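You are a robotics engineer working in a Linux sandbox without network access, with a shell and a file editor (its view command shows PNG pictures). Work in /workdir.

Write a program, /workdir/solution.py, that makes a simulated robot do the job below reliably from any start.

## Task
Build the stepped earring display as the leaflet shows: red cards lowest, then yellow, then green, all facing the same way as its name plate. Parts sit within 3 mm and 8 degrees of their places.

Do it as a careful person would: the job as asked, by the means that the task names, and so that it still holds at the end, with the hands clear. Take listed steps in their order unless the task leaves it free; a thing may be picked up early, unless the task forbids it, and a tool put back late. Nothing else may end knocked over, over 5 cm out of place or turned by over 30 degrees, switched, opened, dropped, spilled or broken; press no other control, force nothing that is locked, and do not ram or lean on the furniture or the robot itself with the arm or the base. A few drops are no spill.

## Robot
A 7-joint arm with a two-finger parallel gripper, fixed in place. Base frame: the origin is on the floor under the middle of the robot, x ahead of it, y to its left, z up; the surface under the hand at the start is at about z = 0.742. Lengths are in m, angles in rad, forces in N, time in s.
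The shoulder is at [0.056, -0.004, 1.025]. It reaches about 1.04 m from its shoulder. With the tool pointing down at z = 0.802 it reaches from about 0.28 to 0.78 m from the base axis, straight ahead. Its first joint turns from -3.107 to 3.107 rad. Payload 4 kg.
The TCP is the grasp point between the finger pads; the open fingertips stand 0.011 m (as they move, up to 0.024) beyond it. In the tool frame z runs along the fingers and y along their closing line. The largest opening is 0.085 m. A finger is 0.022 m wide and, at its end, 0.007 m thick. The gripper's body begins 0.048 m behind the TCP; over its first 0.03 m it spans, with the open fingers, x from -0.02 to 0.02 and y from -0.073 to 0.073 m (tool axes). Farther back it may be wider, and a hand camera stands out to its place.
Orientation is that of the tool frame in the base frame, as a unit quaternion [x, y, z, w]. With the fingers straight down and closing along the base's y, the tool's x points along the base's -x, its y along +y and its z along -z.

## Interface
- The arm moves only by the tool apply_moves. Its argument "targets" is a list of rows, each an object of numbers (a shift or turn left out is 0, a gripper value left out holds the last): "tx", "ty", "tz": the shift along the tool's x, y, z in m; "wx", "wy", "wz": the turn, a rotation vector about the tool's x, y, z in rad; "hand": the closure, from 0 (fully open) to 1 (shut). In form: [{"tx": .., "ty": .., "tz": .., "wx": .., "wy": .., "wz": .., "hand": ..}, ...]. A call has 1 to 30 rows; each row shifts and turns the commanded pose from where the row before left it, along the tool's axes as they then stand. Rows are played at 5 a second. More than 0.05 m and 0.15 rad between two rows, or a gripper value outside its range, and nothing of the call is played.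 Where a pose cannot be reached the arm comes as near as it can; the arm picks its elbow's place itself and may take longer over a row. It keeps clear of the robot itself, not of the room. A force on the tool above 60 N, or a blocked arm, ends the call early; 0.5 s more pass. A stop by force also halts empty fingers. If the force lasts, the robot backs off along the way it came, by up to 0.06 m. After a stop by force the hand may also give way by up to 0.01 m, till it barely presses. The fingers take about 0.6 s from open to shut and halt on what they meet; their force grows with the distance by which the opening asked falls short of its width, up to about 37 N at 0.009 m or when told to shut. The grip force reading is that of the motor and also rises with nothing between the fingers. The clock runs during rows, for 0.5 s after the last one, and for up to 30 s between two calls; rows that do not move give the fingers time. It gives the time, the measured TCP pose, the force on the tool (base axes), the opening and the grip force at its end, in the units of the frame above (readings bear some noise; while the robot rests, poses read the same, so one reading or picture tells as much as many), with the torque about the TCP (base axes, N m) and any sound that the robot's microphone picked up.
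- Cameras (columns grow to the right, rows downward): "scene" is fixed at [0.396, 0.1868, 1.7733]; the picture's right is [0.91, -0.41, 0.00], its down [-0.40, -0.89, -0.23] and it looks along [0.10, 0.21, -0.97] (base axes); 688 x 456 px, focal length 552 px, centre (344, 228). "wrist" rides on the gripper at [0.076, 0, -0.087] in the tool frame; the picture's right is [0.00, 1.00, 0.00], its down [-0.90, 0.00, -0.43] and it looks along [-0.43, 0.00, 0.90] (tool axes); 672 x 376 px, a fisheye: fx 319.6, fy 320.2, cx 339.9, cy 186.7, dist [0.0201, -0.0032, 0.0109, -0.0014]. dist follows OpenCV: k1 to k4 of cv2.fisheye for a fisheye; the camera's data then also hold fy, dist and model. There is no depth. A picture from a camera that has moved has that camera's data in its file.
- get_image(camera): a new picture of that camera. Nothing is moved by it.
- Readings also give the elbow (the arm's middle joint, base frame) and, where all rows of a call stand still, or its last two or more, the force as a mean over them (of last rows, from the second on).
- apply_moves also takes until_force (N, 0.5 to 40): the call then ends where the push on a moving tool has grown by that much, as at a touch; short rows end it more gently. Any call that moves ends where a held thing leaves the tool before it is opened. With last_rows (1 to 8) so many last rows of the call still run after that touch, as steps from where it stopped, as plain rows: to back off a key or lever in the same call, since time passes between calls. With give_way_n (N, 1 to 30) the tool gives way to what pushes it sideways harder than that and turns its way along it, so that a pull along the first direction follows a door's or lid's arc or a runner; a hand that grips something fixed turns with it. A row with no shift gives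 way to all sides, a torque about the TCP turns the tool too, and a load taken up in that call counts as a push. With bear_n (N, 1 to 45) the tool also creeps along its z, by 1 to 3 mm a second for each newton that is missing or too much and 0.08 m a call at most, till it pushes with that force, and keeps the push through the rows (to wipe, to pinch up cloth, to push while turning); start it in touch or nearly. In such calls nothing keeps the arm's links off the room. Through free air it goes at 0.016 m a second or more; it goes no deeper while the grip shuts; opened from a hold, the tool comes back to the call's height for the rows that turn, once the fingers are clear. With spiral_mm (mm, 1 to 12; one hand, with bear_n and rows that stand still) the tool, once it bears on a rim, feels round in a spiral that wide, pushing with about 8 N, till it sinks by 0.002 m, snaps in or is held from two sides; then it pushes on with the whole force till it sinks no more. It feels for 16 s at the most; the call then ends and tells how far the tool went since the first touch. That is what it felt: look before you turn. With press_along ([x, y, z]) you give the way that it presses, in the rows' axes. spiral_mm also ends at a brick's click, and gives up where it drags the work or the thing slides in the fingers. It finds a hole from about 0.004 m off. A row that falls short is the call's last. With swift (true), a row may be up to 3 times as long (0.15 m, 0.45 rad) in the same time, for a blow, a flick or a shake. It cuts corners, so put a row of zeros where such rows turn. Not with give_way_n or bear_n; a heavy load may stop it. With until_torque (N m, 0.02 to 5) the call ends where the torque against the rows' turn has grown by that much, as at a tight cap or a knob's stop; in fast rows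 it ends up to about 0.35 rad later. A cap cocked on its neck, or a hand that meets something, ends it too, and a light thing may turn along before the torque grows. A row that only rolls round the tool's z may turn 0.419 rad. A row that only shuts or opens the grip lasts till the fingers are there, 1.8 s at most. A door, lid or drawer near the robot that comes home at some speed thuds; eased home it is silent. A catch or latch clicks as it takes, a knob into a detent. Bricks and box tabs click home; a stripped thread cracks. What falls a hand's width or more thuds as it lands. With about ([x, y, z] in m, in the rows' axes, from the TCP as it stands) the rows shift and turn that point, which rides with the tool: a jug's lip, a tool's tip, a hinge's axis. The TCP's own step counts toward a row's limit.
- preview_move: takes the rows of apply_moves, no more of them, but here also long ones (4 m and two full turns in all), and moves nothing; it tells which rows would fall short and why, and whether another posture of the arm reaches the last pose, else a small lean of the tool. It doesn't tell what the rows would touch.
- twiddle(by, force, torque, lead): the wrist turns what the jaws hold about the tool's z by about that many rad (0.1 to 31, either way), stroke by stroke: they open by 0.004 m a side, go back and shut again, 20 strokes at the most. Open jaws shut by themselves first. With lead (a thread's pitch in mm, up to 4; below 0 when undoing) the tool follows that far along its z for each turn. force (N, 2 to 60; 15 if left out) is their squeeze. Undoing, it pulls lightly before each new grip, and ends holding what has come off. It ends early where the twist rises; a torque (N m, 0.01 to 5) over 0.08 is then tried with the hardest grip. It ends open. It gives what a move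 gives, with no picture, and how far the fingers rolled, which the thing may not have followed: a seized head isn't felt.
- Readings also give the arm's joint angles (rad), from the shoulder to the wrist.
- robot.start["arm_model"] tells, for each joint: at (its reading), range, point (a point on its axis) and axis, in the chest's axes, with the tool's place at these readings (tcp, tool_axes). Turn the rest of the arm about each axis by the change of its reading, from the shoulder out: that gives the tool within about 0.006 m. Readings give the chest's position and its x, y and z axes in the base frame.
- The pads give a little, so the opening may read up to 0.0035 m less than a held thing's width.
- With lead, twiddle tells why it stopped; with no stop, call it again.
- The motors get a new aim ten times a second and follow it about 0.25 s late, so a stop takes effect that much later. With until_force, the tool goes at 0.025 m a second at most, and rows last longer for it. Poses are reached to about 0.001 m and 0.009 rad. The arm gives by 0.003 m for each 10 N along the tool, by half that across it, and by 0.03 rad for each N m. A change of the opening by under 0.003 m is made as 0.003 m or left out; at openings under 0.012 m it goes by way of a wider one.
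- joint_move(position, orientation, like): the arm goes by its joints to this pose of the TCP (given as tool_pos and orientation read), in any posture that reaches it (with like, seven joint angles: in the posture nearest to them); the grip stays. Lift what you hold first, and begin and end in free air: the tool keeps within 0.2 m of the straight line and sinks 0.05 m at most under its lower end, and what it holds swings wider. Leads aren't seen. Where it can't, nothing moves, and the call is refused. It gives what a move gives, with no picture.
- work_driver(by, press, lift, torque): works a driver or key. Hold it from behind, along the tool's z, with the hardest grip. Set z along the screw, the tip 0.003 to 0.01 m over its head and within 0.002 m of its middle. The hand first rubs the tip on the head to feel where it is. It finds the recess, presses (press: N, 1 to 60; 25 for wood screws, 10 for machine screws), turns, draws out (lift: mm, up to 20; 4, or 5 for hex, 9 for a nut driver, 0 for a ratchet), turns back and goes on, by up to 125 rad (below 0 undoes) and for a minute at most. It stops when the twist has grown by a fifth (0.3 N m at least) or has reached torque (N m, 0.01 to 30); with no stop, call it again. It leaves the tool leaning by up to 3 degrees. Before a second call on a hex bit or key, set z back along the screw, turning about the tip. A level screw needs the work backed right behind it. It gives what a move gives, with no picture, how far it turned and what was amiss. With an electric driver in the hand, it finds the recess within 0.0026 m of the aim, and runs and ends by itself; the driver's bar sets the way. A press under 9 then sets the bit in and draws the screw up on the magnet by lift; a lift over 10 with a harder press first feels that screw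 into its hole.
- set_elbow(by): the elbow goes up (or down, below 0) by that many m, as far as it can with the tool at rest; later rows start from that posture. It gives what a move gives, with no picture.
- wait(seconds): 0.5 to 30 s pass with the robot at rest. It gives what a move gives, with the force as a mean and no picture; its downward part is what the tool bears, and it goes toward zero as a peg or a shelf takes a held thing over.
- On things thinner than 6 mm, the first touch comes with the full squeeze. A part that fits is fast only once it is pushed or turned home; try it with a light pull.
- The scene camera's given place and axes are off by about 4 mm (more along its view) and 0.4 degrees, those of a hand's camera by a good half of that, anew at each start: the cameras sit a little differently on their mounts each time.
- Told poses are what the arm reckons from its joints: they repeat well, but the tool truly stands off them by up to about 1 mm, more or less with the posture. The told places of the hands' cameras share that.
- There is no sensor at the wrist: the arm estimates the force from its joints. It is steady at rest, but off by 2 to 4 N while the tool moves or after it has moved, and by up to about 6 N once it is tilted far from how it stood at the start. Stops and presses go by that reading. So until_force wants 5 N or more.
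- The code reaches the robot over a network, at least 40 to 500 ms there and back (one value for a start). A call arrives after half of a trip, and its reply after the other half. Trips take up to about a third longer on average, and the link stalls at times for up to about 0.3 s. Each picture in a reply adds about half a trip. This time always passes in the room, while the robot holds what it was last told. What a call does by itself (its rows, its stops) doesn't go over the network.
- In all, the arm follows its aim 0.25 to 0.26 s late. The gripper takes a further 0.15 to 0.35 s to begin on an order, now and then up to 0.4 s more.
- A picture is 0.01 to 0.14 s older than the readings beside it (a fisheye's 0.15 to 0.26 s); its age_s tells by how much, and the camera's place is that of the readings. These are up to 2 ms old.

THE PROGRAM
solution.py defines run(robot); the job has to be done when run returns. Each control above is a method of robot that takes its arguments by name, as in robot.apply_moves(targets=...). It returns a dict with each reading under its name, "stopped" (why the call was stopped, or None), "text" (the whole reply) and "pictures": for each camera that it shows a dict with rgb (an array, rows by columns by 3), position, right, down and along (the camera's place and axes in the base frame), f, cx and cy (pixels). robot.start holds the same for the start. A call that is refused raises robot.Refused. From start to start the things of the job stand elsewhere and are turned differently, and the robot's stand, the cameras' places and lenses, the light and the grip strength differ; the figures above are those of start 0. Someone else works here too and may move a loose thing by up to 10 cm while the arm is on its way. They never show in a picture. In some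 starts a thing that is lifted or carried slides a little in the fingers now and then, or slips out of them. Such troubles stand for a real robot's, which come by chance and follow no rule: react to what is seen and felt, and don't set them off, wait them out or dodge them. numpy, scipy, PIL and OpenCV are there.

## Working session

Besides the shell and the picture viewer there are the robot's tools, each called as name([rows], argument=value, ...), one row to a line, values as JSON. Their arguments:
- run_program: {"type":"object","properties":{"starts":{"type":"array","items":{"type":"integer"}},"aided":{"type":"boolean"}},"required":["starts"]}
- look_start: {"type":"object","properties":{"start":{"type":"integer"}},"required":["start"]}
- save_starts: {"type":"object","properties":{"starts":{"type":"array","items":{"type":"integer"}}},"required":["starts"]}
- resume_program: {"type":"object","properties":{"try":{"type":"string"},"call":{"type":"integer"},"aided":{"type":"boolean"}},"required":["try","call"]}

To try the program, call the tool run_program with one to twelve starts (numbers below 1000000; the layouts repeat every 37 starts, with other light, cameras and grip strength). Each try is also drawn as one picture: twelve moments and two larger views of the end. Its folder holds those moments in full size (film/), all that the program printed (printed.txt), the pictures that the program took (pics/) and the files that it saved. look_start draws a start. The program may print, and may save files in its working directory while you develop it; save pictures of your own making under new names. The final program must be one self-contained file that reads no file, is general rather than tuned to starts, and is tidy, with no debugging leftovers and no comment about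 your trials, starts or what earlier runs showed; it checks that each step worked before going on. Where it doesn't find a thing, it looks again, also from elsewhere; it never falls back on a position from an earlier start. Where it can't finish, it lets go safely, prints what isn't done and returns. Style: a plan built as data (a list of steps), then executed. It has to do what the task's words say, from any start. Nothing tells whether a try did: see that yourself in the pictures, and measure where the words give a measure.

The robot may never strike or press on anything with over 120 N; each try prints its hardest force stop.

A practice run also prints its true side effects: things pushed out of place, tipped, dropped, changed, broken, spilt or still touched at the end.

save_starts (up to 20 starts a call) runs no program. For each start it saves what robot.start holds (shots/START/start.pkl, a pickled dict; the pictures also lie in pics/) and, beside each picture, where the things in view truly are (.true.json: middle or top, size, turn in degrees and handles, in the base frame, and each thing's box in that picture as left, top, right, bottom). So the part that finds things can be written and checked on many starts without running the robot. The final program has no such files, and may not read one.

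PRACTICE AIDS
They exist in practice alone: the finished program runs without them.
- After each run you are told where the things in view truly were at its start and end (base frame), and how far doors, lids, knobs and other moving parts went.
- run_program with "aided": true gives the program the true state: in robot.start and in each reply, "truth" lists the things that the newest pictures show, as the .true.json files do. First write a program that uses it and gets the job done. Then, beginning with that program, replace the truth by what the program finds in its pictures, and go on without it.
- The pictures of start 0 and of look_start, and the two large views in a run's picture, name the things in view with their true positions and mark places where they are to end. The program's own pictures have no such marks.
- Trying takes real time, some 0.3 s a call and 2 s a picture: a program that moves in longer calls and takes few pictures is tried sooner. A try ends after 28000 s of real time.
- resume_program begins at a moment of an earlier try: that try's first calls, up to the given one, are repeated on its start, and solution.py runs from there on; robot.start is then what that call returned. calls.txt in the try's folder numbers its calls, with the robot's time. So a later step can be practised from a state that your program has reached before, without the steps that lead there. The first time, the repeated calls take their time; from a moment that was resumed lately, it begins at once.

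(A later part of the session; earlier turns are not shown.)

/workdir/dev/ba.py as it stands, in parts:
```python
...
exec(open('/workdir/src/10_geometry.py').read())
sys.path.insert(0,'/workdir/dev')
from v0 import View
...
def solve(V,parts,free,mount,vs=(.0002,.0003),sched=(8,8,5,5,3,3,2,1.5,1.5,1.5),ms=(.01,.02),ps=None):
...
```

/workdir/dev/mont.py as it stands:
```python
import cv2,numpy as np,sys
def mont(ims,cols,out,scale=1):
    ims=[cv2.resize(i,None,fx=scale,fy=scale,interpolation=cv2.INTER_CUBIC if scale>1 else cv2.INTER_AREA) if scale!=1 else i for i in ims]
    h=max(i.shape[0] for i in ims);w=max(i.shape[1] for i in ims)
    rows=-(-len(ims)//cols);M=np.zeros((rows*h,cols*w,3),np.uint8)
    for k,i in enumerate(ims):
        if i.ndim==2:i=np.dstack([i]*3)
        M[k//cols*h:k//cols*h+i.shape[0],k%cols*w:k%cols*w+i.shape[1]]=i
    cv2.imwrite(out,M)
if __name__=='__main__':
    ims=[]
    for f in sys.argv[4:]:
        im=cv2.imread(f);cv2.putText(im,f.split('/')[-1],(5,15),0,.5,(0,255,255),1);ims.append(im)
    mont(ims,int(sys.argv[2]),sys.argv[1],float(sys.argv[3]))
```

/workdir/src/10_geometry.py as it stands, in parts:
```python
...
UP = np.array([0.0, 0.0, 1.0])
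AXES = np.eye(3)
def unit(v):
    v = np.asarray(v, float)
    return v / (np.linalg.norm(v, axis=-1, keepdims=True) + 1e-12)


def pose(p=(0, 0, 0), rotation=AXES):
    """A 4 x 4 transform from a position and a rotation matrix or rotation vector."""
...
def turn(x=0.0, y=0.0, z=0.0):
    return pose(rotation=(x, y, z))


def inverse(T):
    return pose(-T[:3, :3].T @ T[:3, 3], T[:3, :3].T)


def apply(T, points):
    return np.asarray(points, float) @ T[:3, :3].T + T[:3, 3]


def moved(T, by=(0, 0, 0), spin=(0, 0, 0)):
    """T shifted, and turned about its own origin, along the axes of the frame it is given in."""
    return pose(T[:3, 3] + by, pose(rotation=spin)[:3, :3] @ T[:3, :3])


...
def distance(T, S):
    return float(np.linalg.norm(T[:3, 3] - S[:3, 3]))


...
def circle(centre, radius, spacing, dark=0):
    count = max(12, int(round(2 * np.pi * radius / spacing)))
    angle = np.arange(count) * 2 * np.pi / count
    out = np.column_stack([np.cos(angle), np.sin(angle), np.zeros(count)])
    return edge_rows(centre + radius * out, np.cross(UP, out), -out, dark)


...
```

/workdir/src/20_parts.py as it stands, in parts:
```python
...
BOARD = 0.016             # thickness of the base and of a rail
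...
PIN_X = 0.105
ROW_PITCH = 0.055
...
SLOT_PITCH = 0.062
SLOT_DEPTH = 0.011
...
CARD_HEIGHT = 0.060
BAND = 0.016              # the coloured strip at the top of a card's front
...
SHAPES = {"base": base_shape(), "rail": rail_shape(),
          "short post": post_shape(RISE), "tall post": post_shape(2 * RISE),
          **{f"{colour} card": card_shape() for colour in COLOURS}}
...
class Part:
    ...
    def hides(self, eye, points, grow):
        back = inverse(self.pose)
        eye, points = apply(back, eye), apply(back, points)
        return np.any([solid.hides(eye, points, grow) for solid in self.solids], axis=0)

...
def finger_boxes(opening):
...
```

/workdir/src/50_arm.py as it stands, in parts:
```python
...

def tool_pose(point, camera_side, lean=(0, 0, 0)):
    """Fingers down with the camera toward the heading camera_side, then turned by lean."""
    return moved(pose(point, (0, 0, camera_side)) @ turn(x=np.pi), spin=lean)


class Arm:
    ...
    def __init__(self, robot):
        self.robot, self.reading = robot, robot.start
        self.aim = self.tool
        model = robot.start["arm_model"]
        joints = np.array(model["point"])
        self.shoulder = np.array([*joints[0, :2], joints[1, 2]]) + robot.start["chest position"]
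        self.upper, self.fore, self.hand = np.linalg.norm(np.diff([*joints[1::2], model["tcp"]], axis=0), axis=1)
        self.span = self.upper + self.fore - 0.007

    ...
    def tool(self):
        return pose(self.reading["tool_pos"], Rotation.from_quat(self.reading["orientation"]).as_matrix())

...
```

run_program(starts=[1,2,9,11,12,14,16], aided=true)

```text
start 1: the program ran to its end; ended at 35 s after 17 calls; force stops 0; side effects: none; picture: runs/006_start1/film.png
truly, at the start (base frame, m): display base middle [0.507, 0.419, 0.748], turned -52.0 degrees; short post middle [0.529, 0.182, 0.755], turned 140.0 degrees; short post middle [0.464, 0.053, 0.755], turned -155.0 degrees; tall post middle [0.609, 0.069, 0.77], turned -12.0 degrees; tall post middle [0.674, 0.101, 0.77], turned 92.0 degrees; card rail middle [0.176, 0.416, 0.741], turned -56.0 degrees; card rail middle [0.373, 0.216, 0.741], turned -45.0 degrees; card rail middle [0.41, 0.29, 0.741], turned -56.0 degrees; red earring card middle [0.288, 0.568, 0.768], turned -55.0 degrees; red earring card middle [0.233, 0.437, 0.768], turned -55.0 degrees; red earring card middle [0.381, 0.54, 0.768], turned -55.0 degrees; yellow earring card middle [0.19, 0.5, 0.768], turned -55.0 degrees; yellow earring card middle [0.332, 0.506, 0.768], turned -55.0 degrees; yellow earring card middle [0.387, 0.637, 0.768], turned -55.0 degrees; green earring card middle [0.239, 0.534, 0.768], turned -55.0 degrees; green earring card middle [0.337, 0.603, 0.768], turned -55.0 degrees
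truly, at the end (base frame, m): display base middle [0.507, 0.419, 0.748], turned -52.0 degrees; short post middle [0.529, 0.182, 0.755], turned 140.0 degrees; short post middle [0.464, 0.053, 0.755], turned -155.0 degrees; tall post middle [0.609, 0.069, 0.77], turned -12.0 degrees; tall post middle [0.674, 0.101, 0.77], turned 92.0 degrees; card rail middle [0.176, 0.416, 0.741], turned -56.0 degrees; card rail middle [0.373, 0.216, 0.741], turned -45.0 degrees; card rail middle [0.41, 0.29, 0.741], turned -56.0 degrees; red earring card middle [0.288, 0.568, 0.768], turned -55.0 degrees; red earring card middle [0.233, 0.437, 0.768], turned -55.0 degrees; red earring card middle [0.381, 0.54, 0.768], turned -55.0 degrees; yellow earring card middle [0.19, 0.5, 0.768], turned -55.0 degrees; yellow earring card middle [0.332, 0.506, 0.768], turned -55.0 degrees; yellow earring card middle [0.387, 0.637, 0.768], turned -55.0 degrees; green earring card middle [0.239, 0.534, 0.768], turned -55.0 degrees; green earring card middle [0.337, 0.603, 0.768], turned -55.0 degrees
12.2 [0.642, 0.368, 0.031, 1.515, -0.012, 1.264, -1.557] [ 0.62  0.37  0.    1.51  0.    1.26 -1.57]
31.2 [0.171, 0.445, -0.677, 1.506, 0.283, 1.283, 1.311] [ 0.62  0.36  0.    1.52 -0.    1.25  1.57]

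start 2: the program ran to its end; ended at 39 s after 17 calls; force stops 0; side effects: none; picture: runs/006_start2/film.png
truly, at the start (base frame, m): display base middle [0.55, 0.447, 0.76], turned -45.0 degrees; short post middle [0.654, 0.314, 0.767], turned -101.0 degrees; short post middle [0.818, 0.231, 0.767], turned 138.0 degrees; tall post middle [0.704, 0.054, 0.782], turned -93.0 degrees; tall post middle [0.654, 0.224, 0.782], turned 122.0 degrees; card rail middle [0.372, 0.278, 0.753], turned -44.0 degrees; card rail middle [0.442, 0.3, 0.753], turned -49.0 degrees; card rail middle [0.465, 0.344, 0.753], turned -49.0 degrees; red earring card middle [0.316, 0.576, 0.78], turned -48.0 degrees; red earring card middle [0.279, 0.439, 0.78], turned -48.0 degrees; red earring card middle [0.411, 0.56, 0.78], turned -48.0 degrees; yellow earring card middle [0.227, 0.495, 0.78], turned -48.0 degrees; yellow earring card middle [0.367, 0.52, 0.78], turned -48.0 degrees; yellow earring card middle [0.404, 0.657, 0.78], turned -48.0 degrees; green earring card middle [0.272, 0.535, 0.78], turned -48.0 degrees; green earring card middle [0.36, 0.616, 0.78], turned -48.0 degrees
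truly, at the end (base frame, m): display base middle [0.55, 0.447, 0.76], turned -45.0 degrees; short post middle [0.654, 0.314, 0.767], turned -101.0 degrees; short post middle [0.818, 0.231, 0.767], turned 138.0 degrees; tall post middle [0.704, 0.054, 0.782], turned -93.0 degrees; tall post middle [0.654, 0.224, 0.782], turned 122.0 degrees; card rail middle [0.372, 0.278, 0.753], turned -44.0 degrees; card rail middle [0.442, 0.3, 0.753], turned -49.0 degrees; card rail middle [0.465, 0.344, 0.753], turned -49.0 degrees; red earring card middle [0.316, 0.576, 0.78], turned -48.0 degrees; red earring card middle [0.279, 0.439, 0.78], turned -48.0 degrees; red earring card middle [0.411, 0.56, 0.78], turned -48.0 degrees; yellow earring card middle [0.227, 0.495, 0.78], turned -48.0 degrees; yellow earring card middle [0.367, 0.52, 0.78], turned -48.0 degrees; yellow earring card middle [0.404, 0.657, 0.78], turned -48.0 degrees; green earring card middle [0.272, 0.535, 0.78], turned -48.0 degrees; green earring card middle [0.36, 0.616, 0.78], turned -48.0 degrees
11.2 [0.656, 0.365, 0.035, 1.518, -0.012, 1.26, -1.552] [ 0.63  0.37  0.    1.52  0.    1.26 -1.57]
33.6 [0.182, 0.454, -0.684, 1.496, 0.288, 1.299, 1.309] [ 0.63  0.37  0.    1.51 -0.    1.26  1.57]

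start 9: the program ran to its end; ended at 34 s after 17 calls; force stops 0; side effects: none; picture: runs/006_start9/film.png
truly, at the start (base frame, m): display base middle [0.536, 0.357, 0.762], turned -60.0 degrees; short post middle [0.698, 0.007, 0.769], turned -165.0 degrees; short post middle [0.658, 0.119, 0.769], turned 127.0 degrees; tall post middle [0.63, 0.083, 0.784], turned -144.0 degrees; tall post middle [0.66, 0.178, 0.784], turned 47.0 degrees; card rail middle [0.3, 0.239, 0.755], turned -51.0 degrees; card rail middle [0.393, 0.209, 0.755], turned 124.0 degrees; card rail middle [0.465, 0.219, 0.755], turned -48.0 degrees; red earring card middle [0.302, 0.488, 0.782], turned -52.0 degrees; red earring card middle [0.254, 0.354, 0.782], turned -52.0 degrees; red earring card middle [0.396, 0.466, 0.782], turned -52.0 degrees; yellow earring card middle [0.207, 0.414, 0.782], turned -52.0 degrees; yellow earring card middle [0.349, 0.429, 0.782], turned -52.0 degrees; yellow earring card middle [0.396, 0.563, 0.782], turned -52.0 degrees; green earring card middle [0.254, 0.451, 0.782], turned -52.0 degrees; green earring card middle [0.349, 0.525, 0.782], turned -52.0 degrees
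truly, at the end (base frame, m): display base middle [0.536, 0.357, 0.762], turned -60.0 degrees; short post middle [0.698, 0.007, 0.769], turned -165.0 degrees; short post middle [0.658, 0.119, 0.769], turned 127.0 degrees; tall post middle [0.63, 0.083, 0.784], turned -144.0 degrees; tall post middle [0.66, 0.178, 0.784], turned 47.0 degrees; card rail middle [0.3, 0.239, 0.755], turned -51.0 degrees; card rail middle [0.393, 0.209, 0.755], turned 124.0 degrees; card rail middle [0.465, 0.219, 0.755], turned -48.0 degrees; red earring card middle [0.302, 0.488, 0.782], turned -52.0 degrees; red earring card middle [0.254, 0.354, 0.782], turned -52.0 degrees; red earring card middle [0.396, 0.466, 0.782], turned -52.0 degrees; yellow earring card middle [0.207, 0.414, 0.782], turned -52.0 degrees; yellow earring card middle [0.349, 0.429, 0.782], turned -52.0 degrees; yellow earring card middle [0.396, 0.563, 0.782], turned -52.0 degrees; green earring card middle [0.254, 0.451, 0.782], turned -52.0 degrees; green earring card middle [0.349, 0.525, 0.782], turned -52.0 degrees
12.0 [0.599, 0.365, 0.005, 1.517, -0.003, 1.258, -1.56] [ 0.6   0.36  0.    1.52 -0.    1.26 -1.57]
30.6 [0.154, 0.449, -0.667, 1.499, 0.279, 1.293, 1.319] [ 0.59  0.37  0.    1.52 -0.    1.26  1.57]

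start 11: the program ran to its end; ended at 42 s after 17 calls; force stops 0; side effects: none; picture: runs/006_start11/film.png
truly, at the start (base frame, m): display base middle [0.581, 0.45, 0.758], turned 136.0 degrees; short post middle [0.607, 0.21, 0.765], turned 118.0 degrees; short post middle [0.69, 0.319, 0.765], turned 97.0 degrees; tall post middle [0.657, 0.134, 0.78], turned -132.0 degrees; tall post middle [0.502, 0.233, 0.78], turned -108.0 degrees; card rail middle [0.35, 0.359, 0.751], turned -53.0 degrees; card rail middle [0.405, 0.378, 0.751], turned -49.0 degrees; card rail middle [0.433, 0.429, 0.751], turned -47.0 degrees; red earring card middle [0.299, 0.647, 0.778], turned -49.0 degrees; red earring card middle [0.258, 0.511, 0.778], turned -49.0 degrees; red earring card middle [0.394, 0.628, 0.778], turned -49.0 degrees; yellow earring card middle [0.208, 0.569, 0.778], turned -49.0 degrees; yellow earring card middle [0.349, 0.589, 0.778], turned -49.0 degrees; yellow earring card middle [0.391, 0.725, 0.778], turned -49.0 degrees; green earring card middle [0.254, 0.608, 0.778], turned -49.0 degrees; green earring card middle [0.345, 0.686, 0.778], turned -49.0 degrees
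truly, at the end (base frame, m): display base middle [0.581, 0.45, 0.758], turned 136.0 degrees; short post middle [0.607, 0.21, 0.765], turned 118.0 degrees; short post middle [0.69, 0.319, 0.765], turned 97.0 degrees; tall post middle [0.657, 0.134, 0.78], turned -132.0 degrees; tall post middle [0.502, 0.233, 0.78], turned -108.0 degrees; card rail middle [0.35, 0.359, 0.751], turned -53.0 degrees; card rail middle [0.405, 0.378, 0.751], turned -49.0 degrees; card rail middle [0.433, 0.429, 0.751], turned -47.0 degrees; red earring card middle [0.299, 0.647, 0.778], turned -49.0 degrees; red earring card middle [0.258, 0.511, 0.778], turned -49.0 degrees; red earring card middle [0.394, 0.628, 0.778], turned -49.0 degrees; yellow earring card middle [0.208, 0.569, 0.778], turned -49.0 degrees; yellow earring card middle [0.349, 0.589, 0.778], turned -49.0 degrees; yellow earring card middle [0.391, 0.725, 0.778], turned -49.0 degrees; green earring card middle [0.254, 0.608, 0.778], turned -49.0 degrees; green earring card middle [0.345, 0.686, 0.778], turned -49.0 degrees
12.9 [0.925, 0.361, 0.028, 1.522, -0.01, 1.253, -1.557] [ 0.91  0.36  0.    1.52 -0.    1.25 -1.57]
36.4 [0.452, 0.457, -0.689, 1.494, 0.291, 1.302, 1.312] [ 0.91  0.37  0.    1.51 -0.    1.27  1.58]

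start 12: the program ran to its end; ended at 41 s after 17 calls; force stops 0; side effects: none; picture: runs/006_start12/film.png
truly, at the start (base frame, m): display base middle [0.494, 0.4, 0.76], turned -45.0 degrees; short post middle [0.668, 0.302, 0.767], turned 166.0 degrees; short post middle [0.702, 0.089, 0.767], turned -179.0 degrees; tall post middle [0.524, 0.201, 0.782], turned 141.0 degrees; tall post middle [0.647, 0.239, 0.782], turned -91.0 degrees; card rail middle [0.334, 0.197, 0.753], turned -52.0 degrees; card rail middle [0.377, 0.29, 0.753], turned -55.0 degrees; card rail middle [0.533, 0.027, 0.753], turned 136.0 degrees; red earring card middle [0.241, 0.521, 0.78], turned -46.0 degrees; red earring card middle [0.207, 0.383, 0.78], turned -46.0 degrees; red earring card middle [0.337, 0.507, 0.78], turned -46.0 degrees; yellow earring card middle [0.155, 0.438, 0.78], turned -46.0 degrees; yellow earring card middle [0.294, 0.466, 0.78], turned -46.0 degrees; yellow earring card middle [0.328, 0.604, 0.78], turned -46.0 degrees; green earring card middle [0.198, 0.479, 0.78], turned -46.0 degrees; green earring card middle [0.285, 0.562, 0.78], turned -46.0 degrees
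truly, at the end (base frame, m): display base middle [0.494, 0.4, 0.76], turned -45.0 degrees; short post middle [0.668, 0.302, 0.767], turned 166.0 degrees; short post middle [0.702, 0.089, 0.767], turned -179.0 degrees; tall post middle [0.524, 0.201, 0.782], turned 141.0 degrees; tall post middle [0.647, 0.239, 0.782], turned -91.0 degrees; card rail middle [0.334, 0.197, 0.753], turned -52.0 degrees; card rail middle [0.377, 0.29, 0.753], turned -55.0 degrees; card rail middle [0.533, 0.027, 0.753], turned 136.0 degrees; red earring card middle [0.241, 0.521, 0.78], turned -46.0 degrees; red earring card middle [0.207, 0.383, 0.78], turned -46.0 degrees; red earring card middle [0.337, 0.507, 0.78], turned -46.0 degrees; yellow earring card middle [0.155, 0.438, 0.78], turned -46.0 degrees; yellow earring card middle [0.294, 0.466, 0.78], turned -46.0 degrees; yellow earring card middle [0.328, 0.604, 0.78], turned -46.0 degrees; green earring card middle [0.198, 0.479, 0.78], turned -46.0 degrees; green earring card middle [0.285, 0.562, 0.78], turned -46.0 degrees
12.4 [0.775, 0.368, -0.005, 1.513, 0.003, 1.264, -1.567] [ 0.78  0.37  0.    1.52  0.    1.26 -1.57]
35.3 [0.316, 0.454, -0.7, 1.501, 0.295, 1.293, 1.306] [ 0.78  0.36  0.    1.52 -0.    1.25  1.57]

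start 14: the program ran to its end; ended at 40 s after 17 calls; force stops 0; side effects: none; picture: runs/006_start14/film.png
truly, at the start (base frame, m): display base middle [0.422, 0.438, 0.756], turned -37.0 degrees; short post middle [0.734, 0.341, 0.763], turned 98.0 degrees; short post middle [0.463, 0.132, 0.763], turned -165.0 degrees; tall post middle [0.559, 0.341, 0.778], turned -100.0 degrees; tall post middle [0.578, 0.242, 0.778], turned 100.0 degrees; card rail middle [0.261, 0.249, 0.749], turned -34.0 degrees; card rail middle [0.363, 0.262, 0.749], turned 151.0 degrees; card rail middle [0.335, 0.35, 0.749], turned -33.0 degrees; red earring card middle [0.126, 0.53, 0.776], turned -33.0 degrees; red earring card middle [0.125, 0.388, 0.776], turned -33.0 degrees; red earring card middle [0.222, 0.54, 0.776], turned -33.0 degrees; yellow earring card middle [0.061, 0.429, 0.776], turned -33.0 degrees; yellow earring card middle [0.19, 0.489, 0.776], turned -33.0 degrees; yellow earring card middle [0.191, 0.631, 0.776], turned -33.0 degrees; green earring card middle [0.094, 0.48, 0.776], turned -33.0 degrees; green earring card middle [0.158, 0.581, 0.776], turned -33.0 degrees
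truly, at the end (base frame, m): display base middle [0.422, 0.438, 0.756], turned -37.0 degrees; short post middle [0.734, 0.341, 0.763], turned 98.0 degrees; short post middle [0.463, 0.132, 0.763], turned -165.0 degrees; tall post middle [0.559, 0.341, 0.778], turned -100.0 degrees; tall post middle [0.578, 0.242, 0.778], turned 100.0 degrees; card rail middle [0.261, 0.249, 0.749], turned -34.0 degrees; card rail middle [0.363, 0.262, 0.749], turned 151.0 degrees; card rail middle [0.335, 0.35, 0.749], turned -33.0 degrees; red earring card middle [0.126, 0.53, 0.776], turned -33.0 degrees; red earring card middle [0.125, 0.388, 0.776], turned -33.0 degrees; red earring card middle [0.222, 0.54, 0.776], turned -33.0 degrees; yellow earring card middle [0.061, 0.429, 0.776], turned -33.0 degrees; yellow earring card middle [0.19, 0.489, 0.776], turned -33.0 degrees; yellow earring card middle [0.191, 0.631, 0.776], turned -33.0 degrees; green earring card middle [0.094, 0.48, 0.776], turned -33.0 degrees; green earring card middle [0.158, 0.581, 0.776], turned -33.0 degrees
11.1 [0.962, 0.363, 0.033, 1.52, -0.012, 1.255, -1.557] [ 0.94  0.36  0.    1.52  0.    1.25 -1.57]
34.8 [0.487, 0.457, -0.688, 1.494, 0.293, 1.297, 1.311] [ 0.94  0.37  0.    1.51 -0.    1.26  1.58]

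start 16: the program ran to its end; ended at 41 s after 17 calls; force stops 0; side effects: none; picture: runs/006_start16/film.png
truly, at the start (base frame, m): display base middle [0.661, 0.351, 0.758], turned -54.0 degrees; short post middle [0.727, -0.057, 0.765], turned 151.0 degrees; short post middle [0.681, 0.083, 0.765], turned -120.0 degrees; tall post middle [0.746, 0.17, 0.78], turned 1.0 degrees; tall post middle [0.876, 0.285, 0.78], turned 137.0 degrees; card rail middle [0.467, 0.198, 0.751], turned -52.0 degrees; card rail middle [0.506, 0.23, 0.751], turned -51.0 degrees; card rail middle [0.564, 0.289, 0.751], turned -54.0 degrees; red earring card middle [0.433, 0.525, 0.778], turned -53.0 degrees; red earring card middle [0.383, 0.392, 0.778], turned -53.0 degrees; red earring card middle [0.527, 0.5, 0.778], turned -53.0 degrees; yellow earring card middle [0.337, 0.453, 0.778], turned -53.0 degrees; yellow earring card middle [0.479, 0.464, 0.778], turned -53.0 degrees; yellow earring card middle [0.529, 0.597, 0.778], turned -53.0 degrees; green earring card middle [0.385, 0.489, 0.778], turned -53.0 degrees; green earring card middle [0.481, 0.561, 0.778], turned -53.0 degrees
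truly, at the end (base frame, m): display base middle [0.661, 0.351, 0.758], turned -54.0 degrees; short post middle [0.727, -0.057, 0.765], turned 151.0 degrees; short post middle [0.681, 0.083, 0.765], turned -120.0 degrees; tall post middle [0.746, 0.17, 0.78], turned 1.0 degrees; tall post middle [0.876, 0.285, 0.78], turned 137.0 degrees; card rail middle [0.467, 0.198, 0.751], turned -52.0 degrees; card rail middle [0.506, 0.23, 0.751], turned -51.0 degrees; card rail middle [0.564, 0.289, 0.751], turned -54.0 degrees; red earring card middle [0.433, 0.525, 0.778], turned -53.0 degrees; red earring card middle [0.383, 0.392, 0.778], turned -53.0 degrees; red earring card middle [0.527, 0.5, 0.778], turned -53.0 degrees; yellow earring card middle [0.337, 0.453, 0.778], turned -53.0 degrees; yellow earring card middle [0.479, 0.464, 0.778], turned -53.0 degrees; yellow earring card middle [0.529, 0.597, 0.778], turned -53.0 degrees; green earring card middle [0.385, 0.489, 0.778], turned -53.0 degrees; green earring card middle [0.481, 0.561, 0.778], turned -53.0 degrees
11.6 [0.464, 0.368, 0.024, 1.511, -0.01, 1.265, -1.552] [ 0.45  0.37  0.    1.51 -0.    1.27 -1.56]
35.3 [0.007, 0.445, -0.665, 1.503, 0.279, 1.288, 1.314] [0.45 0.36 0.   1.52 0.   1.26 1.57]
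```

```bash
cd /workdir; cat > src/30_vision.py <<'E'
# ---------------------------------------------------------------- pictures

def ramp(value, low, high):
    return np.clip((value - low) / (high - low), 0, 1)


def sample(image, pixels, how=cv2.INTER_LINEAR):
    """An image's values at an array of pixel places with two leading axes."""
    return cv2.remap(image, np.ascontiguousarray(pixels, np.float32), None, how, borderMode=cv2.BORDER_REPLICATE)


class View:
    """A picture with its camera. tool, opening and held tell what the hand hides in it."""

    def __init__(self, picture, mount, tool=None, opening=None, held=None):
        self.rgb = np.asarray(picture["rgb"], np.float32)
        axes = np.column_stack([picture[key] for key in ("right", "down", "along")])
        self.told = pose(picture["position"], Rotation.from_matrix(axes).as_matrix())
        self.pose = self.told @ mount
        self.focal = np.array([picture["f"], picture.get("fy", picture["f"])])
        self.centre = np.array([picture["cx"], picture["cy"]]) - 0.5
        self.fisheye = picture.get("dist")
        self.tool, self.opening, self.held = tool, opening, held

    @property
    def eye(self):
        return self.pose[:3, 3]

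    def project(self, points):
        q = (points - self.eye) @ self.pose[:3, :3]
        if self.fisheye is None:
            return q[..., :2] / np.maximum(q[..., 2:], 1e-3) * self.focal + self.centre
        radius = np.hypot(q[..., 0], q[..., 1]) + 1e-12
        angle = np.arctan2(radius, q[..., 2])
        bent = angle * np.polyval([*self.fisheye[::-1], 1], np.minimum(angle, 1.5) ** 2)
        return q[..., :2] * (bent / radius)[..., None] * self.focal + self.centre

    def sees(self, points, others=(), owner=None):
        """Which points lie in the picture and are hidden neither by the hand nor by a part."""
        pixels = self.project(points)
        seen = ((pixels > 4) & (pixels < np.array(self.rgb.shape[1::-1]) - 5)).all(1)
        if self.fisheye is not None:
            seen &= np.linalg.norm(pixels - self.centre, axis=1) < 335
        if self.tool is not None:
            back = inverse(self.tool)
            near = np.flatnonzero(seen & (pixels[:, 1] > self.centre[1]))
            eye, local = apply(back, self.eye), apply(back, points[near])
            for box in finger_boxes(self.opening):
                seen[near] &= ~box.hides(eye, local, 0.001 if owner is self.held is not None else 0.002)
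        for part in [*others, self.held]:
            if part is not None and part is not owner:
                seen &= ~part.hides(self.eye, points, 0.0008)
        if owner is not None:
            seen &= ~owner.hides(self.eye, points, -0.0009)
        return seen

    @cached_property
    def grain(self):
        """The direction of the edges as a doubled angle, with a length that grows with contrast."""
        smooth = cv2.GaussianBlur(self.rgb, (0, 0), 0.8)
        gx, gy = (cv2.Sobel(smooth, cv2.CV_32F, *order, scale=1 / 8) for order in ((1, 0), (0, 1)))
        power = (gx * gx + gy * gy).sum(2) + (2.5 + 0.02 * smooth.mean(2)) ** 2
        return np.dstack([(gx * gx - gy * gy).sum(2) / power, 2 * (gx * gy).sum(2) / power])

    @cached_property
    def paint(self):
        """For each kind of surface, how much each pixel looks like it, from 0 to 1."""
        smooth = cv2.GaussianBlur(self.rgb, (0, 0), 0.7)
        hue, saturation, value = cv2.split(cv2.cvtColor(smooth, cv2.COLOR_RGB2HSV))
        red, green, blue = cv2.split(smooth + 4)
        kernel = np.ones((15, 15), np.uint8)

        def tint(middle, spread, least):
            away = np.abs((hue - middle + 180) % 360 - 180)
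            return ramp(away, spread + 8, spread) * ramp(saturation, least, least + 0.15) * ramp(value, 15, 30)

        wood = ramp(red / green, 1.03, 1.15)
        return {"red": tint(0, 10, 0.45), "yellow": tint(50, 11, 0.45), "green": tint(125, 25, 0.38),
                "wood": wood, "walnut": wood * ramp(green / np.median(green), 1.0, 0.7),
                "paper": ramp(saturation, 0.45, 0.3) * ramp(green / np.median(green), 0.6, 1.0),
                "groove": ramp(green / cv2.morphologyEx(green, cv2.MORPH_CLOSE, kernel), 0.8, 0.5),
                "glint": ramp(green / cv2.morphologyEx(green, cv2.MORPH_OPEN, kernel), 1.2, 1.8)
                * ramp(green / blue, 1.4, 1.9)}


# ---------------------------------------------------------------- measuring

Outline = namedtuple("Outline", "points pixels normals dark")

# How far a fit may shift (x, y, z) and turn (about x, y, z) a part from where it was thought to be.
SLIDING = (0.02, 0.02, 0.0003, 1e-4, 1e-4, 0.2)
LEVEL = (0.02, 0.02, 0.002, 1e-4, 1e-4, 0.2)
FLOATING = (0.02, 0.02, 0.02, 1e-4, 1e-4, 0.2)
FREE = (0.01, 0.01, 0.01, 0.1, 0.1, 0.1)


def outline(view, parts, others=()):
    """The edges of some parts as this picture should show them."""
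    rows = []
    for part in parts:
        edges = part.edges(view.eye)
        near = [other for other in {*parts, *others} if distance(other.pose, part.pose) < 0.25]
        rows.append(edges[view.sees(edges[:, :3], near, part)])
    rows = np.vstack(rows)
    points = rows[:, :3]
    pixels = view.project(points)
    normals = unit(view.project(points + 1e-4 * rows[:, 3:6]) - pixels)[:, ::-1] * [1, -1]
    inward = view.project(points + 1e-4 * rows[:, 6:9]) - pixels
    normals *= np.where((inward * normals).sum(1) < 0, -1, 1)[:, None]
    return Outline(points, pixels, normals, rows[:, 9])


def support(view, pixels, normals):
    """For rows of pixel places, how far the picture has an edge with that normal at each: -1 to 1."""
    doubled = np.column_stack([normals[:, 0] ** 2 - normals[:, 1] ** 2, 2 * normals.prod(1)])
    return (sample(view.grain, pixels) * doubled).sum(-1)


def agreement(views, parts, others=()):
    """How well the pictures bear out the parts' outline: about 0.1 where they are not there."""
    votes = [np.zeros(10)]
    for view in views:
        seen = outline(view, parts, others)
        if len(seen.points):
            votes.append(support(view, seen.pixels[None], seen.normals)[0])
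    return float(np.concatenate(votes).mean())


def best_offset(view, seen, radius):
    """The shift in pixels at which an outline agrees best with the picture."""
    ticks = np.arange(-radius, radius + 1.0)
    offsets = np.stack(np.meshgrid(ticks, ticks), -1).reshape(-1, 2)
    some = slice(None, None, len(seen.points) // 300 + 1)
    score = support(view, seen.pixels[some] + offsets[:, None], seen.normals[some]).mean(1)
    return offsets[np.argmax(score - 0.04 * (offsets ** 2).sum(1) / radius ** 2)]


def match(view, seen, window, offset):
    """How far along its normal the picture's edge lies from each sample, and how plain it is."""
    steps = np.arange(-window - 2, window + 2.1, 0.5)
    across = seen.pixels[:, None] + offset + steps[:, None] * seen.normals[:, None]
    along = 0.7 * (seen.normals[:, ::-1] * [1, -1])[:, None]
    profile = sum(sample(view.rgb, across + k * along, cv2.INTER_CUBIC) for k in (-1, 0, 1)) / 3
    slope = 2 * ndimage.gaussian_filter1d(profile, 1.3, axis=1, order=1)
    strength = np.where(seen.dark[:, None] > 0, np.maximum(-slope.sum(2) / 1.7, 0), np.linalg.norm(slope, axis=2))
    before, here, after, steps = strength[:, :-2], strength[:, 1:-1], strength[:, 2:], steps[1:-1]
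    merit = ((here >= before) & (here > after) & (np.abs(steps) <= window)) * np.sqrt(here)
    rows, best = np.arange(len(here)), (merit * np.exp(-(steps / window) ** 2)).argmax(1)
    before, here, after = before[rows, best], here[rows, best], after[rows, best]
    fine = np.clip(0.25 * (before - after) / np.minimum(before - 2 * here + after, -1e-6), -0.5, 0.5)
    return steps[best] + fine, ramp(here, 3, 13) * (merit[rows, best] > 0)


def fit(views, groups, freedom, others=(), radius=5, calibrate=False):
    """Moves each rigid group of parts until its outline lies on the edges in the pictures.

    radius is how many pixels the outlines may be off at first. With calibrate, the camera's
    seat on the hand is fitted too and the views are corrected by it.
    """
    everything = [*others, *itertools.chain(*groups)]
    spread = np.concatenate([np.tile(freedom, len(groups)), np.tile([2e-4] * 3 + [3e-4] * 3, len(views)),
                             np.repeat([0.004, 0.008] if calibrate else [1e-7, 1e-7], 3)])
    total = np.zeros(len(spread))
    starts = [view.pose for view in views]
    for reach, window in ((radius, 3), (radius // 2, 3), (0, 3), (0, 2), (0, 1.5), (0, 1.5)):
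        normal, right = np.diag(spread ** -2.0), -total / spread ** 2
        for (v, view), (g, group) in itertools.product(enumerate(views), enumerate(groups)):
            seen = outline(view, group, everything)
            if len(seen.points) < 8:
                continue
            offset = best_offset(view, seen, reach) if reach else np.zeros(2)
            miss, weight = match(view, seen, window, offset)
            weight = weight / (1 + (4 * miss / window) ** 2) / 0.5 ** 2
            slope = np.column_stack([((view.project(seen.points + 1e-5 * axis) - seen.pixels) * seen.normals).sum(1)
                                     for axis in AXES]) / 1e-5
            swing = np.cross(seen.points - view.eye, slope)
            jacobian = np.hstack([slope, np.cross(seen.points - group[0].pose[:3, 3], slope), -slope, -swing,
                                  -slope @ view.pose[:3, :3], -swing @ view.pose[:3, :3]])
            blocks = (g, len(groups) + v, len(groups) + len(views))
            columns = np.concatenate([np.arange(6) + 6 * block for block in blocks])
            normal[np.ix_(columns, columns)] += jacobian.T @ (jacobian * weight[:, None])
            right[columns] += jacobian.T @ (weight * (miss + seen.normals @ offset))
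        change = np.linalg.solve(normal, right)
        total += change
        for group, twist in zip(groups, change.reshape(-1, 2, 3)):
            carry(group, moved(group[0].pose, *twist))
        mount = pose(*total[-6:].reshape(2, 3))
        for view, start, twist in zip(views, starts, total.reshape(-1, 2, 3)[len(groups):]):
            view.pose = moved(start, *twist) @ mount
    for view, start in zip(views, starts):
        view.pose = start @ mount


def carry(group, goal):
    """Puts a group's first part at goal; the others ride along."""
    motion = goal @ inverse(group[0].pose)
    for part in group:
        part.pose = motion @ part.pose


E
cat > src/40_search.py <<'E'
# ---------------------------------------------------------------- searching

CELL = 0.002


def spots(xs, ys):
    return np.array(list(itertools.product(xs, ys)), float)


def ring(radius):
    return circle(np.zeros(3), radius, 0.01)[:, :2]


def probes(kind):
    """What a standing part looks like from above: rows of surface, height, places and weight."""
    shape = SHAPES[kind]
    if shape.family == "base":
        xs, ys = np.linspace(-0.118, 0.118, 12), np.linspace(-0.073, 0.073, 8)
        around = np.vstack([spots(xs, (-0.09, 0.09)), spots((-0.135, 0.135), ys)])
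        within = np.vstack([spots(xs, ys[[0, 3, 4, -1]]), spots(xs[[0, -1]], ys)])
        return [("walnut", BOARD, within, 0.6), ("walnut", BOARD, around, -0.6),
                ("glint", BOARD + 0.011, spots((-PIN_X, PIN_X), (-ROW_PITCH, 0, ROW_PITCH)), 0.6),
                ("glint", BOARD + 0.011, within, -0.6)]
    if shape.family == "rail":
        xs = [-PIN_X, PIN_X, *(k * SLOT_PITCH + d for k in (-1, 0, 1) for d in np.linspace(-0.019, 0.019, 4))]
        return [("groove", BOARD, spots(xs, [0]), 1.2), ("groove", BOARD, spots(xs, (-0.009, 0.009)), -0.7),
                ("groove", BOARD, spots((-0.093, -0.031, 0.031, 0.093), [0]), -0.5),
                ("wood", BOARD, spots(xs, (-0.008, 0.008)), 0.2)]
    if shape.family == "post":
        return [("yellow", 0.008, ring(0.005), 0.5), ("yellow", shape.height - 0.006, ring(0.006), 0.5),
                ("yellow", 0.008, ring(0.024), -0.5), ("yellow", shape.height - 0.006, ring(0.024), -0.5)]
    colour, top = kind.split()[0], BOARD - SLOT_DEPTH + CARD_HEIGHT
    across = spots(np.linspace(-0.018, 0.018, 7), [0])
    return [(colour, top - BAND / 2, across, 1.0), (colour, top - BAND / 2, spots((-0.03, 0.03), [0]), -0.3),
            (colour, top - 0.04, across, -0.4), ("paper", top - 0.04, across, 0.2)]


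class Chart:
    """Pictures laid over one another on level planes above a square of the table."""

    def __init__(self, views, middle, half):
        self.views, self.corner = views, middle - [half, half, 0]
        ticks = np.arange(0, 2 * half, CELL)
        self.grid = self.corner + np.stack([*np.meshgrid(ticks, ticks), np.zeros((len(ticks),) * 2)], -1)
        self.layers = {}

    def places(self, view, height):
        """Where each cell lies in a picture, and whether it shows there."""
        points = self.grid + height * UP
        coarse = points[::3, ::3]
        seen = view.sees(coarse.reshape(-1, 3)).reshape(coarse.shape[:2])
        return view.project(points), seen.repeat(3, 0).repeat(3, 1)[:len(points), :len(points)]

    def layer(self, surface, height):
        if (surface, height) not in self.layers:
            total, count = 0, 0.3
            for view in self.views:
                pixels, seen = self.places(view, height)
                total, count = total + seen * sample(view.paint[surface], pixels), count + seen
            self.layers[surface, height] = cv2.GaussianBlur((total / count).astype(np.float32), (0, 0), 0.8)
        return self.layers[surface, height]

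    def guesses(self, kind, count):
        """The likeliest poses of a standing part of this kind, the best first."""
        turns = {"post": 1, "card": 18}.get(SHAPES[kind].family, 90)
        best, best_angle = np.full(self.grid.shape[:2], -np.inf), np.zeros(self.grid.shape[:2])
        rows = probes(kind)
        half = int(max(np.linalg.norm(row[2], axis=1).max() for row in rows) / CELL) + 2
        for angle in np.arange(turns) * np.pi / turns:
            kernels = {}
            for surface, height, places, weight in rows:
                kernel = kernels.setdefault((surface, height), np.zeros((2 * half + 1,) * 2, np.float32))
                cells = np.rint(places @ turn(z=angle)[:2, :2].T / CELL).astype(int) + half
                np.add.at(kernel, (cells[:, 1], cells[:, 0]), weight / len(places))
            score = sum(cv2.filter2D(self.layer(*key), -1, kernel, borderType=cv2.BORDER_CONSTANT)
                        for key, kernel in kernels.items())
            best_angle[score > best] = angle
            best = np.maximum(best, score)
        peaks = np.argwhere((best == ndimage.maximum_filter(best, 11)) & (best > 0.1))
        peaks = sorted(map(tuple, peaks), key=lambda cell: -best[cell])[:count]
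        self.debug = [best[cell] for cell in peaks]  # DEBUG
        return [pose(self.grid[cell], (0, 0, best_angle[cell])) for cell in peaks]


E
cat > dev/off.py <<'E'
import sys,glob,json,pickle,time
sys.path.insert(0,'/workdir/dev')
from mont import mont
for f in sorted(glob.glob('/workdir/src/*.py')): exec(compile(open(f).read(),f,'exec'))
np.set_printoptions(precision=2,suppress=True,linewidth=200)
NAMES={'display base':'base','card rail':'rail'}
def truth(start):
    T={}
    for c in('scene','wrist'):
        for t in json.load(open(f'/workdir/shots/{start}/pics/000_{c}.true.json'))['things']: T[(t['name'],tuple(t['centre']))]=t
    return [Part(NAMES.get(t['name'],t['name'].replace(' earring','')),pose((*t['centre'][:2],t['foot_top_z'][0]),(0,0,np.radians(t['yaw']))),'card' in t['name'][-4:]) for t in T.values()]
def toolof(r): return pose(r["tool_pos"], Rotation.from_quat(r["orientation"]).as_matrix())
def draw(v,parts,scale=1,crop=None):
    im=cv2.resize(v.rgb[:,:,::-1].astype(np.uint8),None,fx=scale,fy=scale,interpolation=cv2.INTER_CUBIC)
    for p in parts:
        for x,y in (outline(v,[p],parts).pixels+.5)*scale-.5: im[int(round(y)),int(round(x))]=(255,0,255)
    if crop: im=im[int(crop[1]*scale):int(crop[3]*scale),int(crop[0]*scale):int(crop[2]*scale)]
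    return im
E
cat > /tmp/t.py <<'E'
import sys;sys.path.insert(0,'dev')
from off import *
ims=[]
for s in (2,9,14):
    st,log=pickle.load(open(f'runs/006_start{s}/log.pkl','rb'))
    ims+=[log[k][1]['rgb'][:,:,::-1] for k in (0,2,5)]
mont(ims,3,'pics/a.png',.9)
for s in list(range(38))+[48,74]:
    st=pickle.load(open(f'shots/{s}/start.pkl','rb'));v=View(st['pictures']['scene'],np.eye(4))
    aim=v.eye+v.pose[:3,2]*(.742-v.eye[2])/v.pose[2,2]
    T=truth(s)[0];t=time.time()
    c=Chart([v],aim,.5);G=c.guesses('base',3);o=[]
    for g,sc in zip(G,c.debug):
        p=Part('base',g);fit([v],[[p]],FLOATING,radius=3);o.append('%.2f/%.2f/%dmm'%(sc,agreement([v],[p]),np.linalg.norm(p.pose[:2,3]-T.pose[:2,3])*1000))
    print(s,*o,'aim off %.2f'%np.linalg.norm(aim-T.pose[:3,3]),'%.1fs'%(time.time()-t))
E
python3 /tmp/t.py
```

```text
0 0.61/0.61/3mm 0.30/0.28/242mm 0.30/0.43/58mm aim off 0.07 2.0s
1 0.49/0.53/15mm 0.24/0.12/65mm 0.23/0.09/52mm aim off 0.21 1.9s
2 0.46/0.49/3mm 0.24/0.12/72mm 0.24/0.07/65mm aim off 0.22 1.9s
3 0.45/0.46/5mm 0.27/0.14/68mm 0.24/0.03/55mm aim off 0.17 1.9s
4 0.28/0.27/6mm 0.25/0.16/70mm 0.25/0.08/466mm aim off 0.10 2.0s
5 0.51/0.59/4mm 0.28/0.14/59mm 0.25/0.27/44mm aim off 0.12 2.1s
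6 0.50/0.50/7mm 0.22/0.23/49mm 0.22/0.27/42mm aim off 0.08 2.0s
7 0.54/0.57/12mm 0.29/0.15/66mm 0.26/0.29/66mm aim off 0.12 2.0s
8 0.47/0.58/3mm 0.27/0.28/234mm 0.25/0.33/230mm aim off 0.11 2.0s
9 0.53/0.64/8mm 0.28/0.16/35mm 0.27/0.29/63mm aim off 0.14 2.0s
10 0.53/0.66/9mm 0.25/0.32/57mm 0.24/0.11/77mm aim off 0.18 2.0s
11 0.49/0.66/6mm 0.27/0.16/63mm 0.24/0.07/551mm aim off 0.17 2.0s
12 0.49/0.57/4mm 0.25/0.32/57mm 0.24/0.13/80mm aim off 0.13 2.0s
13 0.49/0.57/2mm 0.27/0.19/20mm 0.26/0.25/295mm aim off 0.12 2.0s
14 0.33/0.06/596mm 0.26/0.14/540mm 0.26/0.11/53mm aim off 0.04 1.9s
15 0.27/0.09/74mm 0.26/0.16/113mm 0.24/0.20/223mm aim off 0.13 1.9s
16 0.68/0.58/4mm 0.41/0.31/46mm 0.32/0.28/58mm aim off 0.15 1.9s
17 0.46/0.51/6mm 0.32/0.30/255mm 0.31/0.35/261mm aim off 0.07 1.9s
18 0.53/0.62/4mm 0.28/0.31/54mm 0.26/0.36/260mm aim off 0.19 1.9s
19 0.54/0.61/3mm 0.25/0.24/50mm 0.23/0.47/59mm aim off 0.15 1.9s
20 0.49/0.66/2mm 0.28/0.32/268mm 0.28/0.28/253mm aim off 0.16 2.0s
21 0.41/0.62/0mm 0.27/0.23/63mm 0.24/0.06/46mm aim off 0.16 1.9s
22 0.58/0.60/4mm 0.28/0.09/579mm 0.27/0.07/77mm aim off 0.18 1.9s
23 0.46/0.53/4mm 0.29/0.13/63mm 0.27/0.21/29mm aim off 0.13 1.8s
24 0.41/0.59/3mm 0.23/0.05/437mm 0.22/0.29/494mm aim off 0.16 1.9s
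25 0.48/0.60/8mm 0.25/0.10/54mm 0.25/0.25/48mm aim off 0.20 1.9s
26 0.46/0.54/2mm 0.30/0.32/294mm 0.29/0.39/303mm aim off 0.15 1.8s
27 0.50/0.52/3mm 0.31/0.30/55mm 0.25/0.04/595mm aim off 0.07 1.8s
28 0.25/0.61/4mm 0.17/0.03/379mm 0.17/0.26/270mm aim off 0.13 1.9s
29 0.53/0.64/12mm 0.34/0.08/31mm 0.30/0.06/49mm aim off 0.14 1.8s
30 0.28/0.42/5mm 0.22/0.16/549mm 0.20/0.22/62mm aim off 0.11 1.8s
31 0.52/0.62/4mm 0.28/0.23/52mm 0.25/0.34/55mm aim off 0.15 1.9s
32 0.49/0.69/11mm 0.28/0.34/65mm 0.25/0.27/472mm aim off 0.16 1.9s
33 0.44/0.62/7mm 0.25/0.15/559mm 0.23/0.18/449mm aim off 0.11 1.8s
34 0.65/0.57/0mm 0.34/0.26/56mm 0.32/0.30/49mm aim off 0.13 1.9s
35 0.43/0.62/14mm 0.26/0.27/67mm 0.23/0.35/43mm aim off 0.12 1.9s
36 0.40/0.65/8mm 0.26/0.37/357mm 0.25/0.36/357mm aim off 0.18 1.9s
37 0.38/0.38/6mm 0.29/0.14/226mm 0.28/0.20/242mm aim off 0.13 1.9s
48 0.48/0.63/5mm 0.29/0.15/491mm 0.28/-0.01/288mm aim off 0.16 1.9s
74 0.58/0.55/4mm 0.32/0.35/245mm 0.32/0.37/252mm aim off 0.16 1.9s
```

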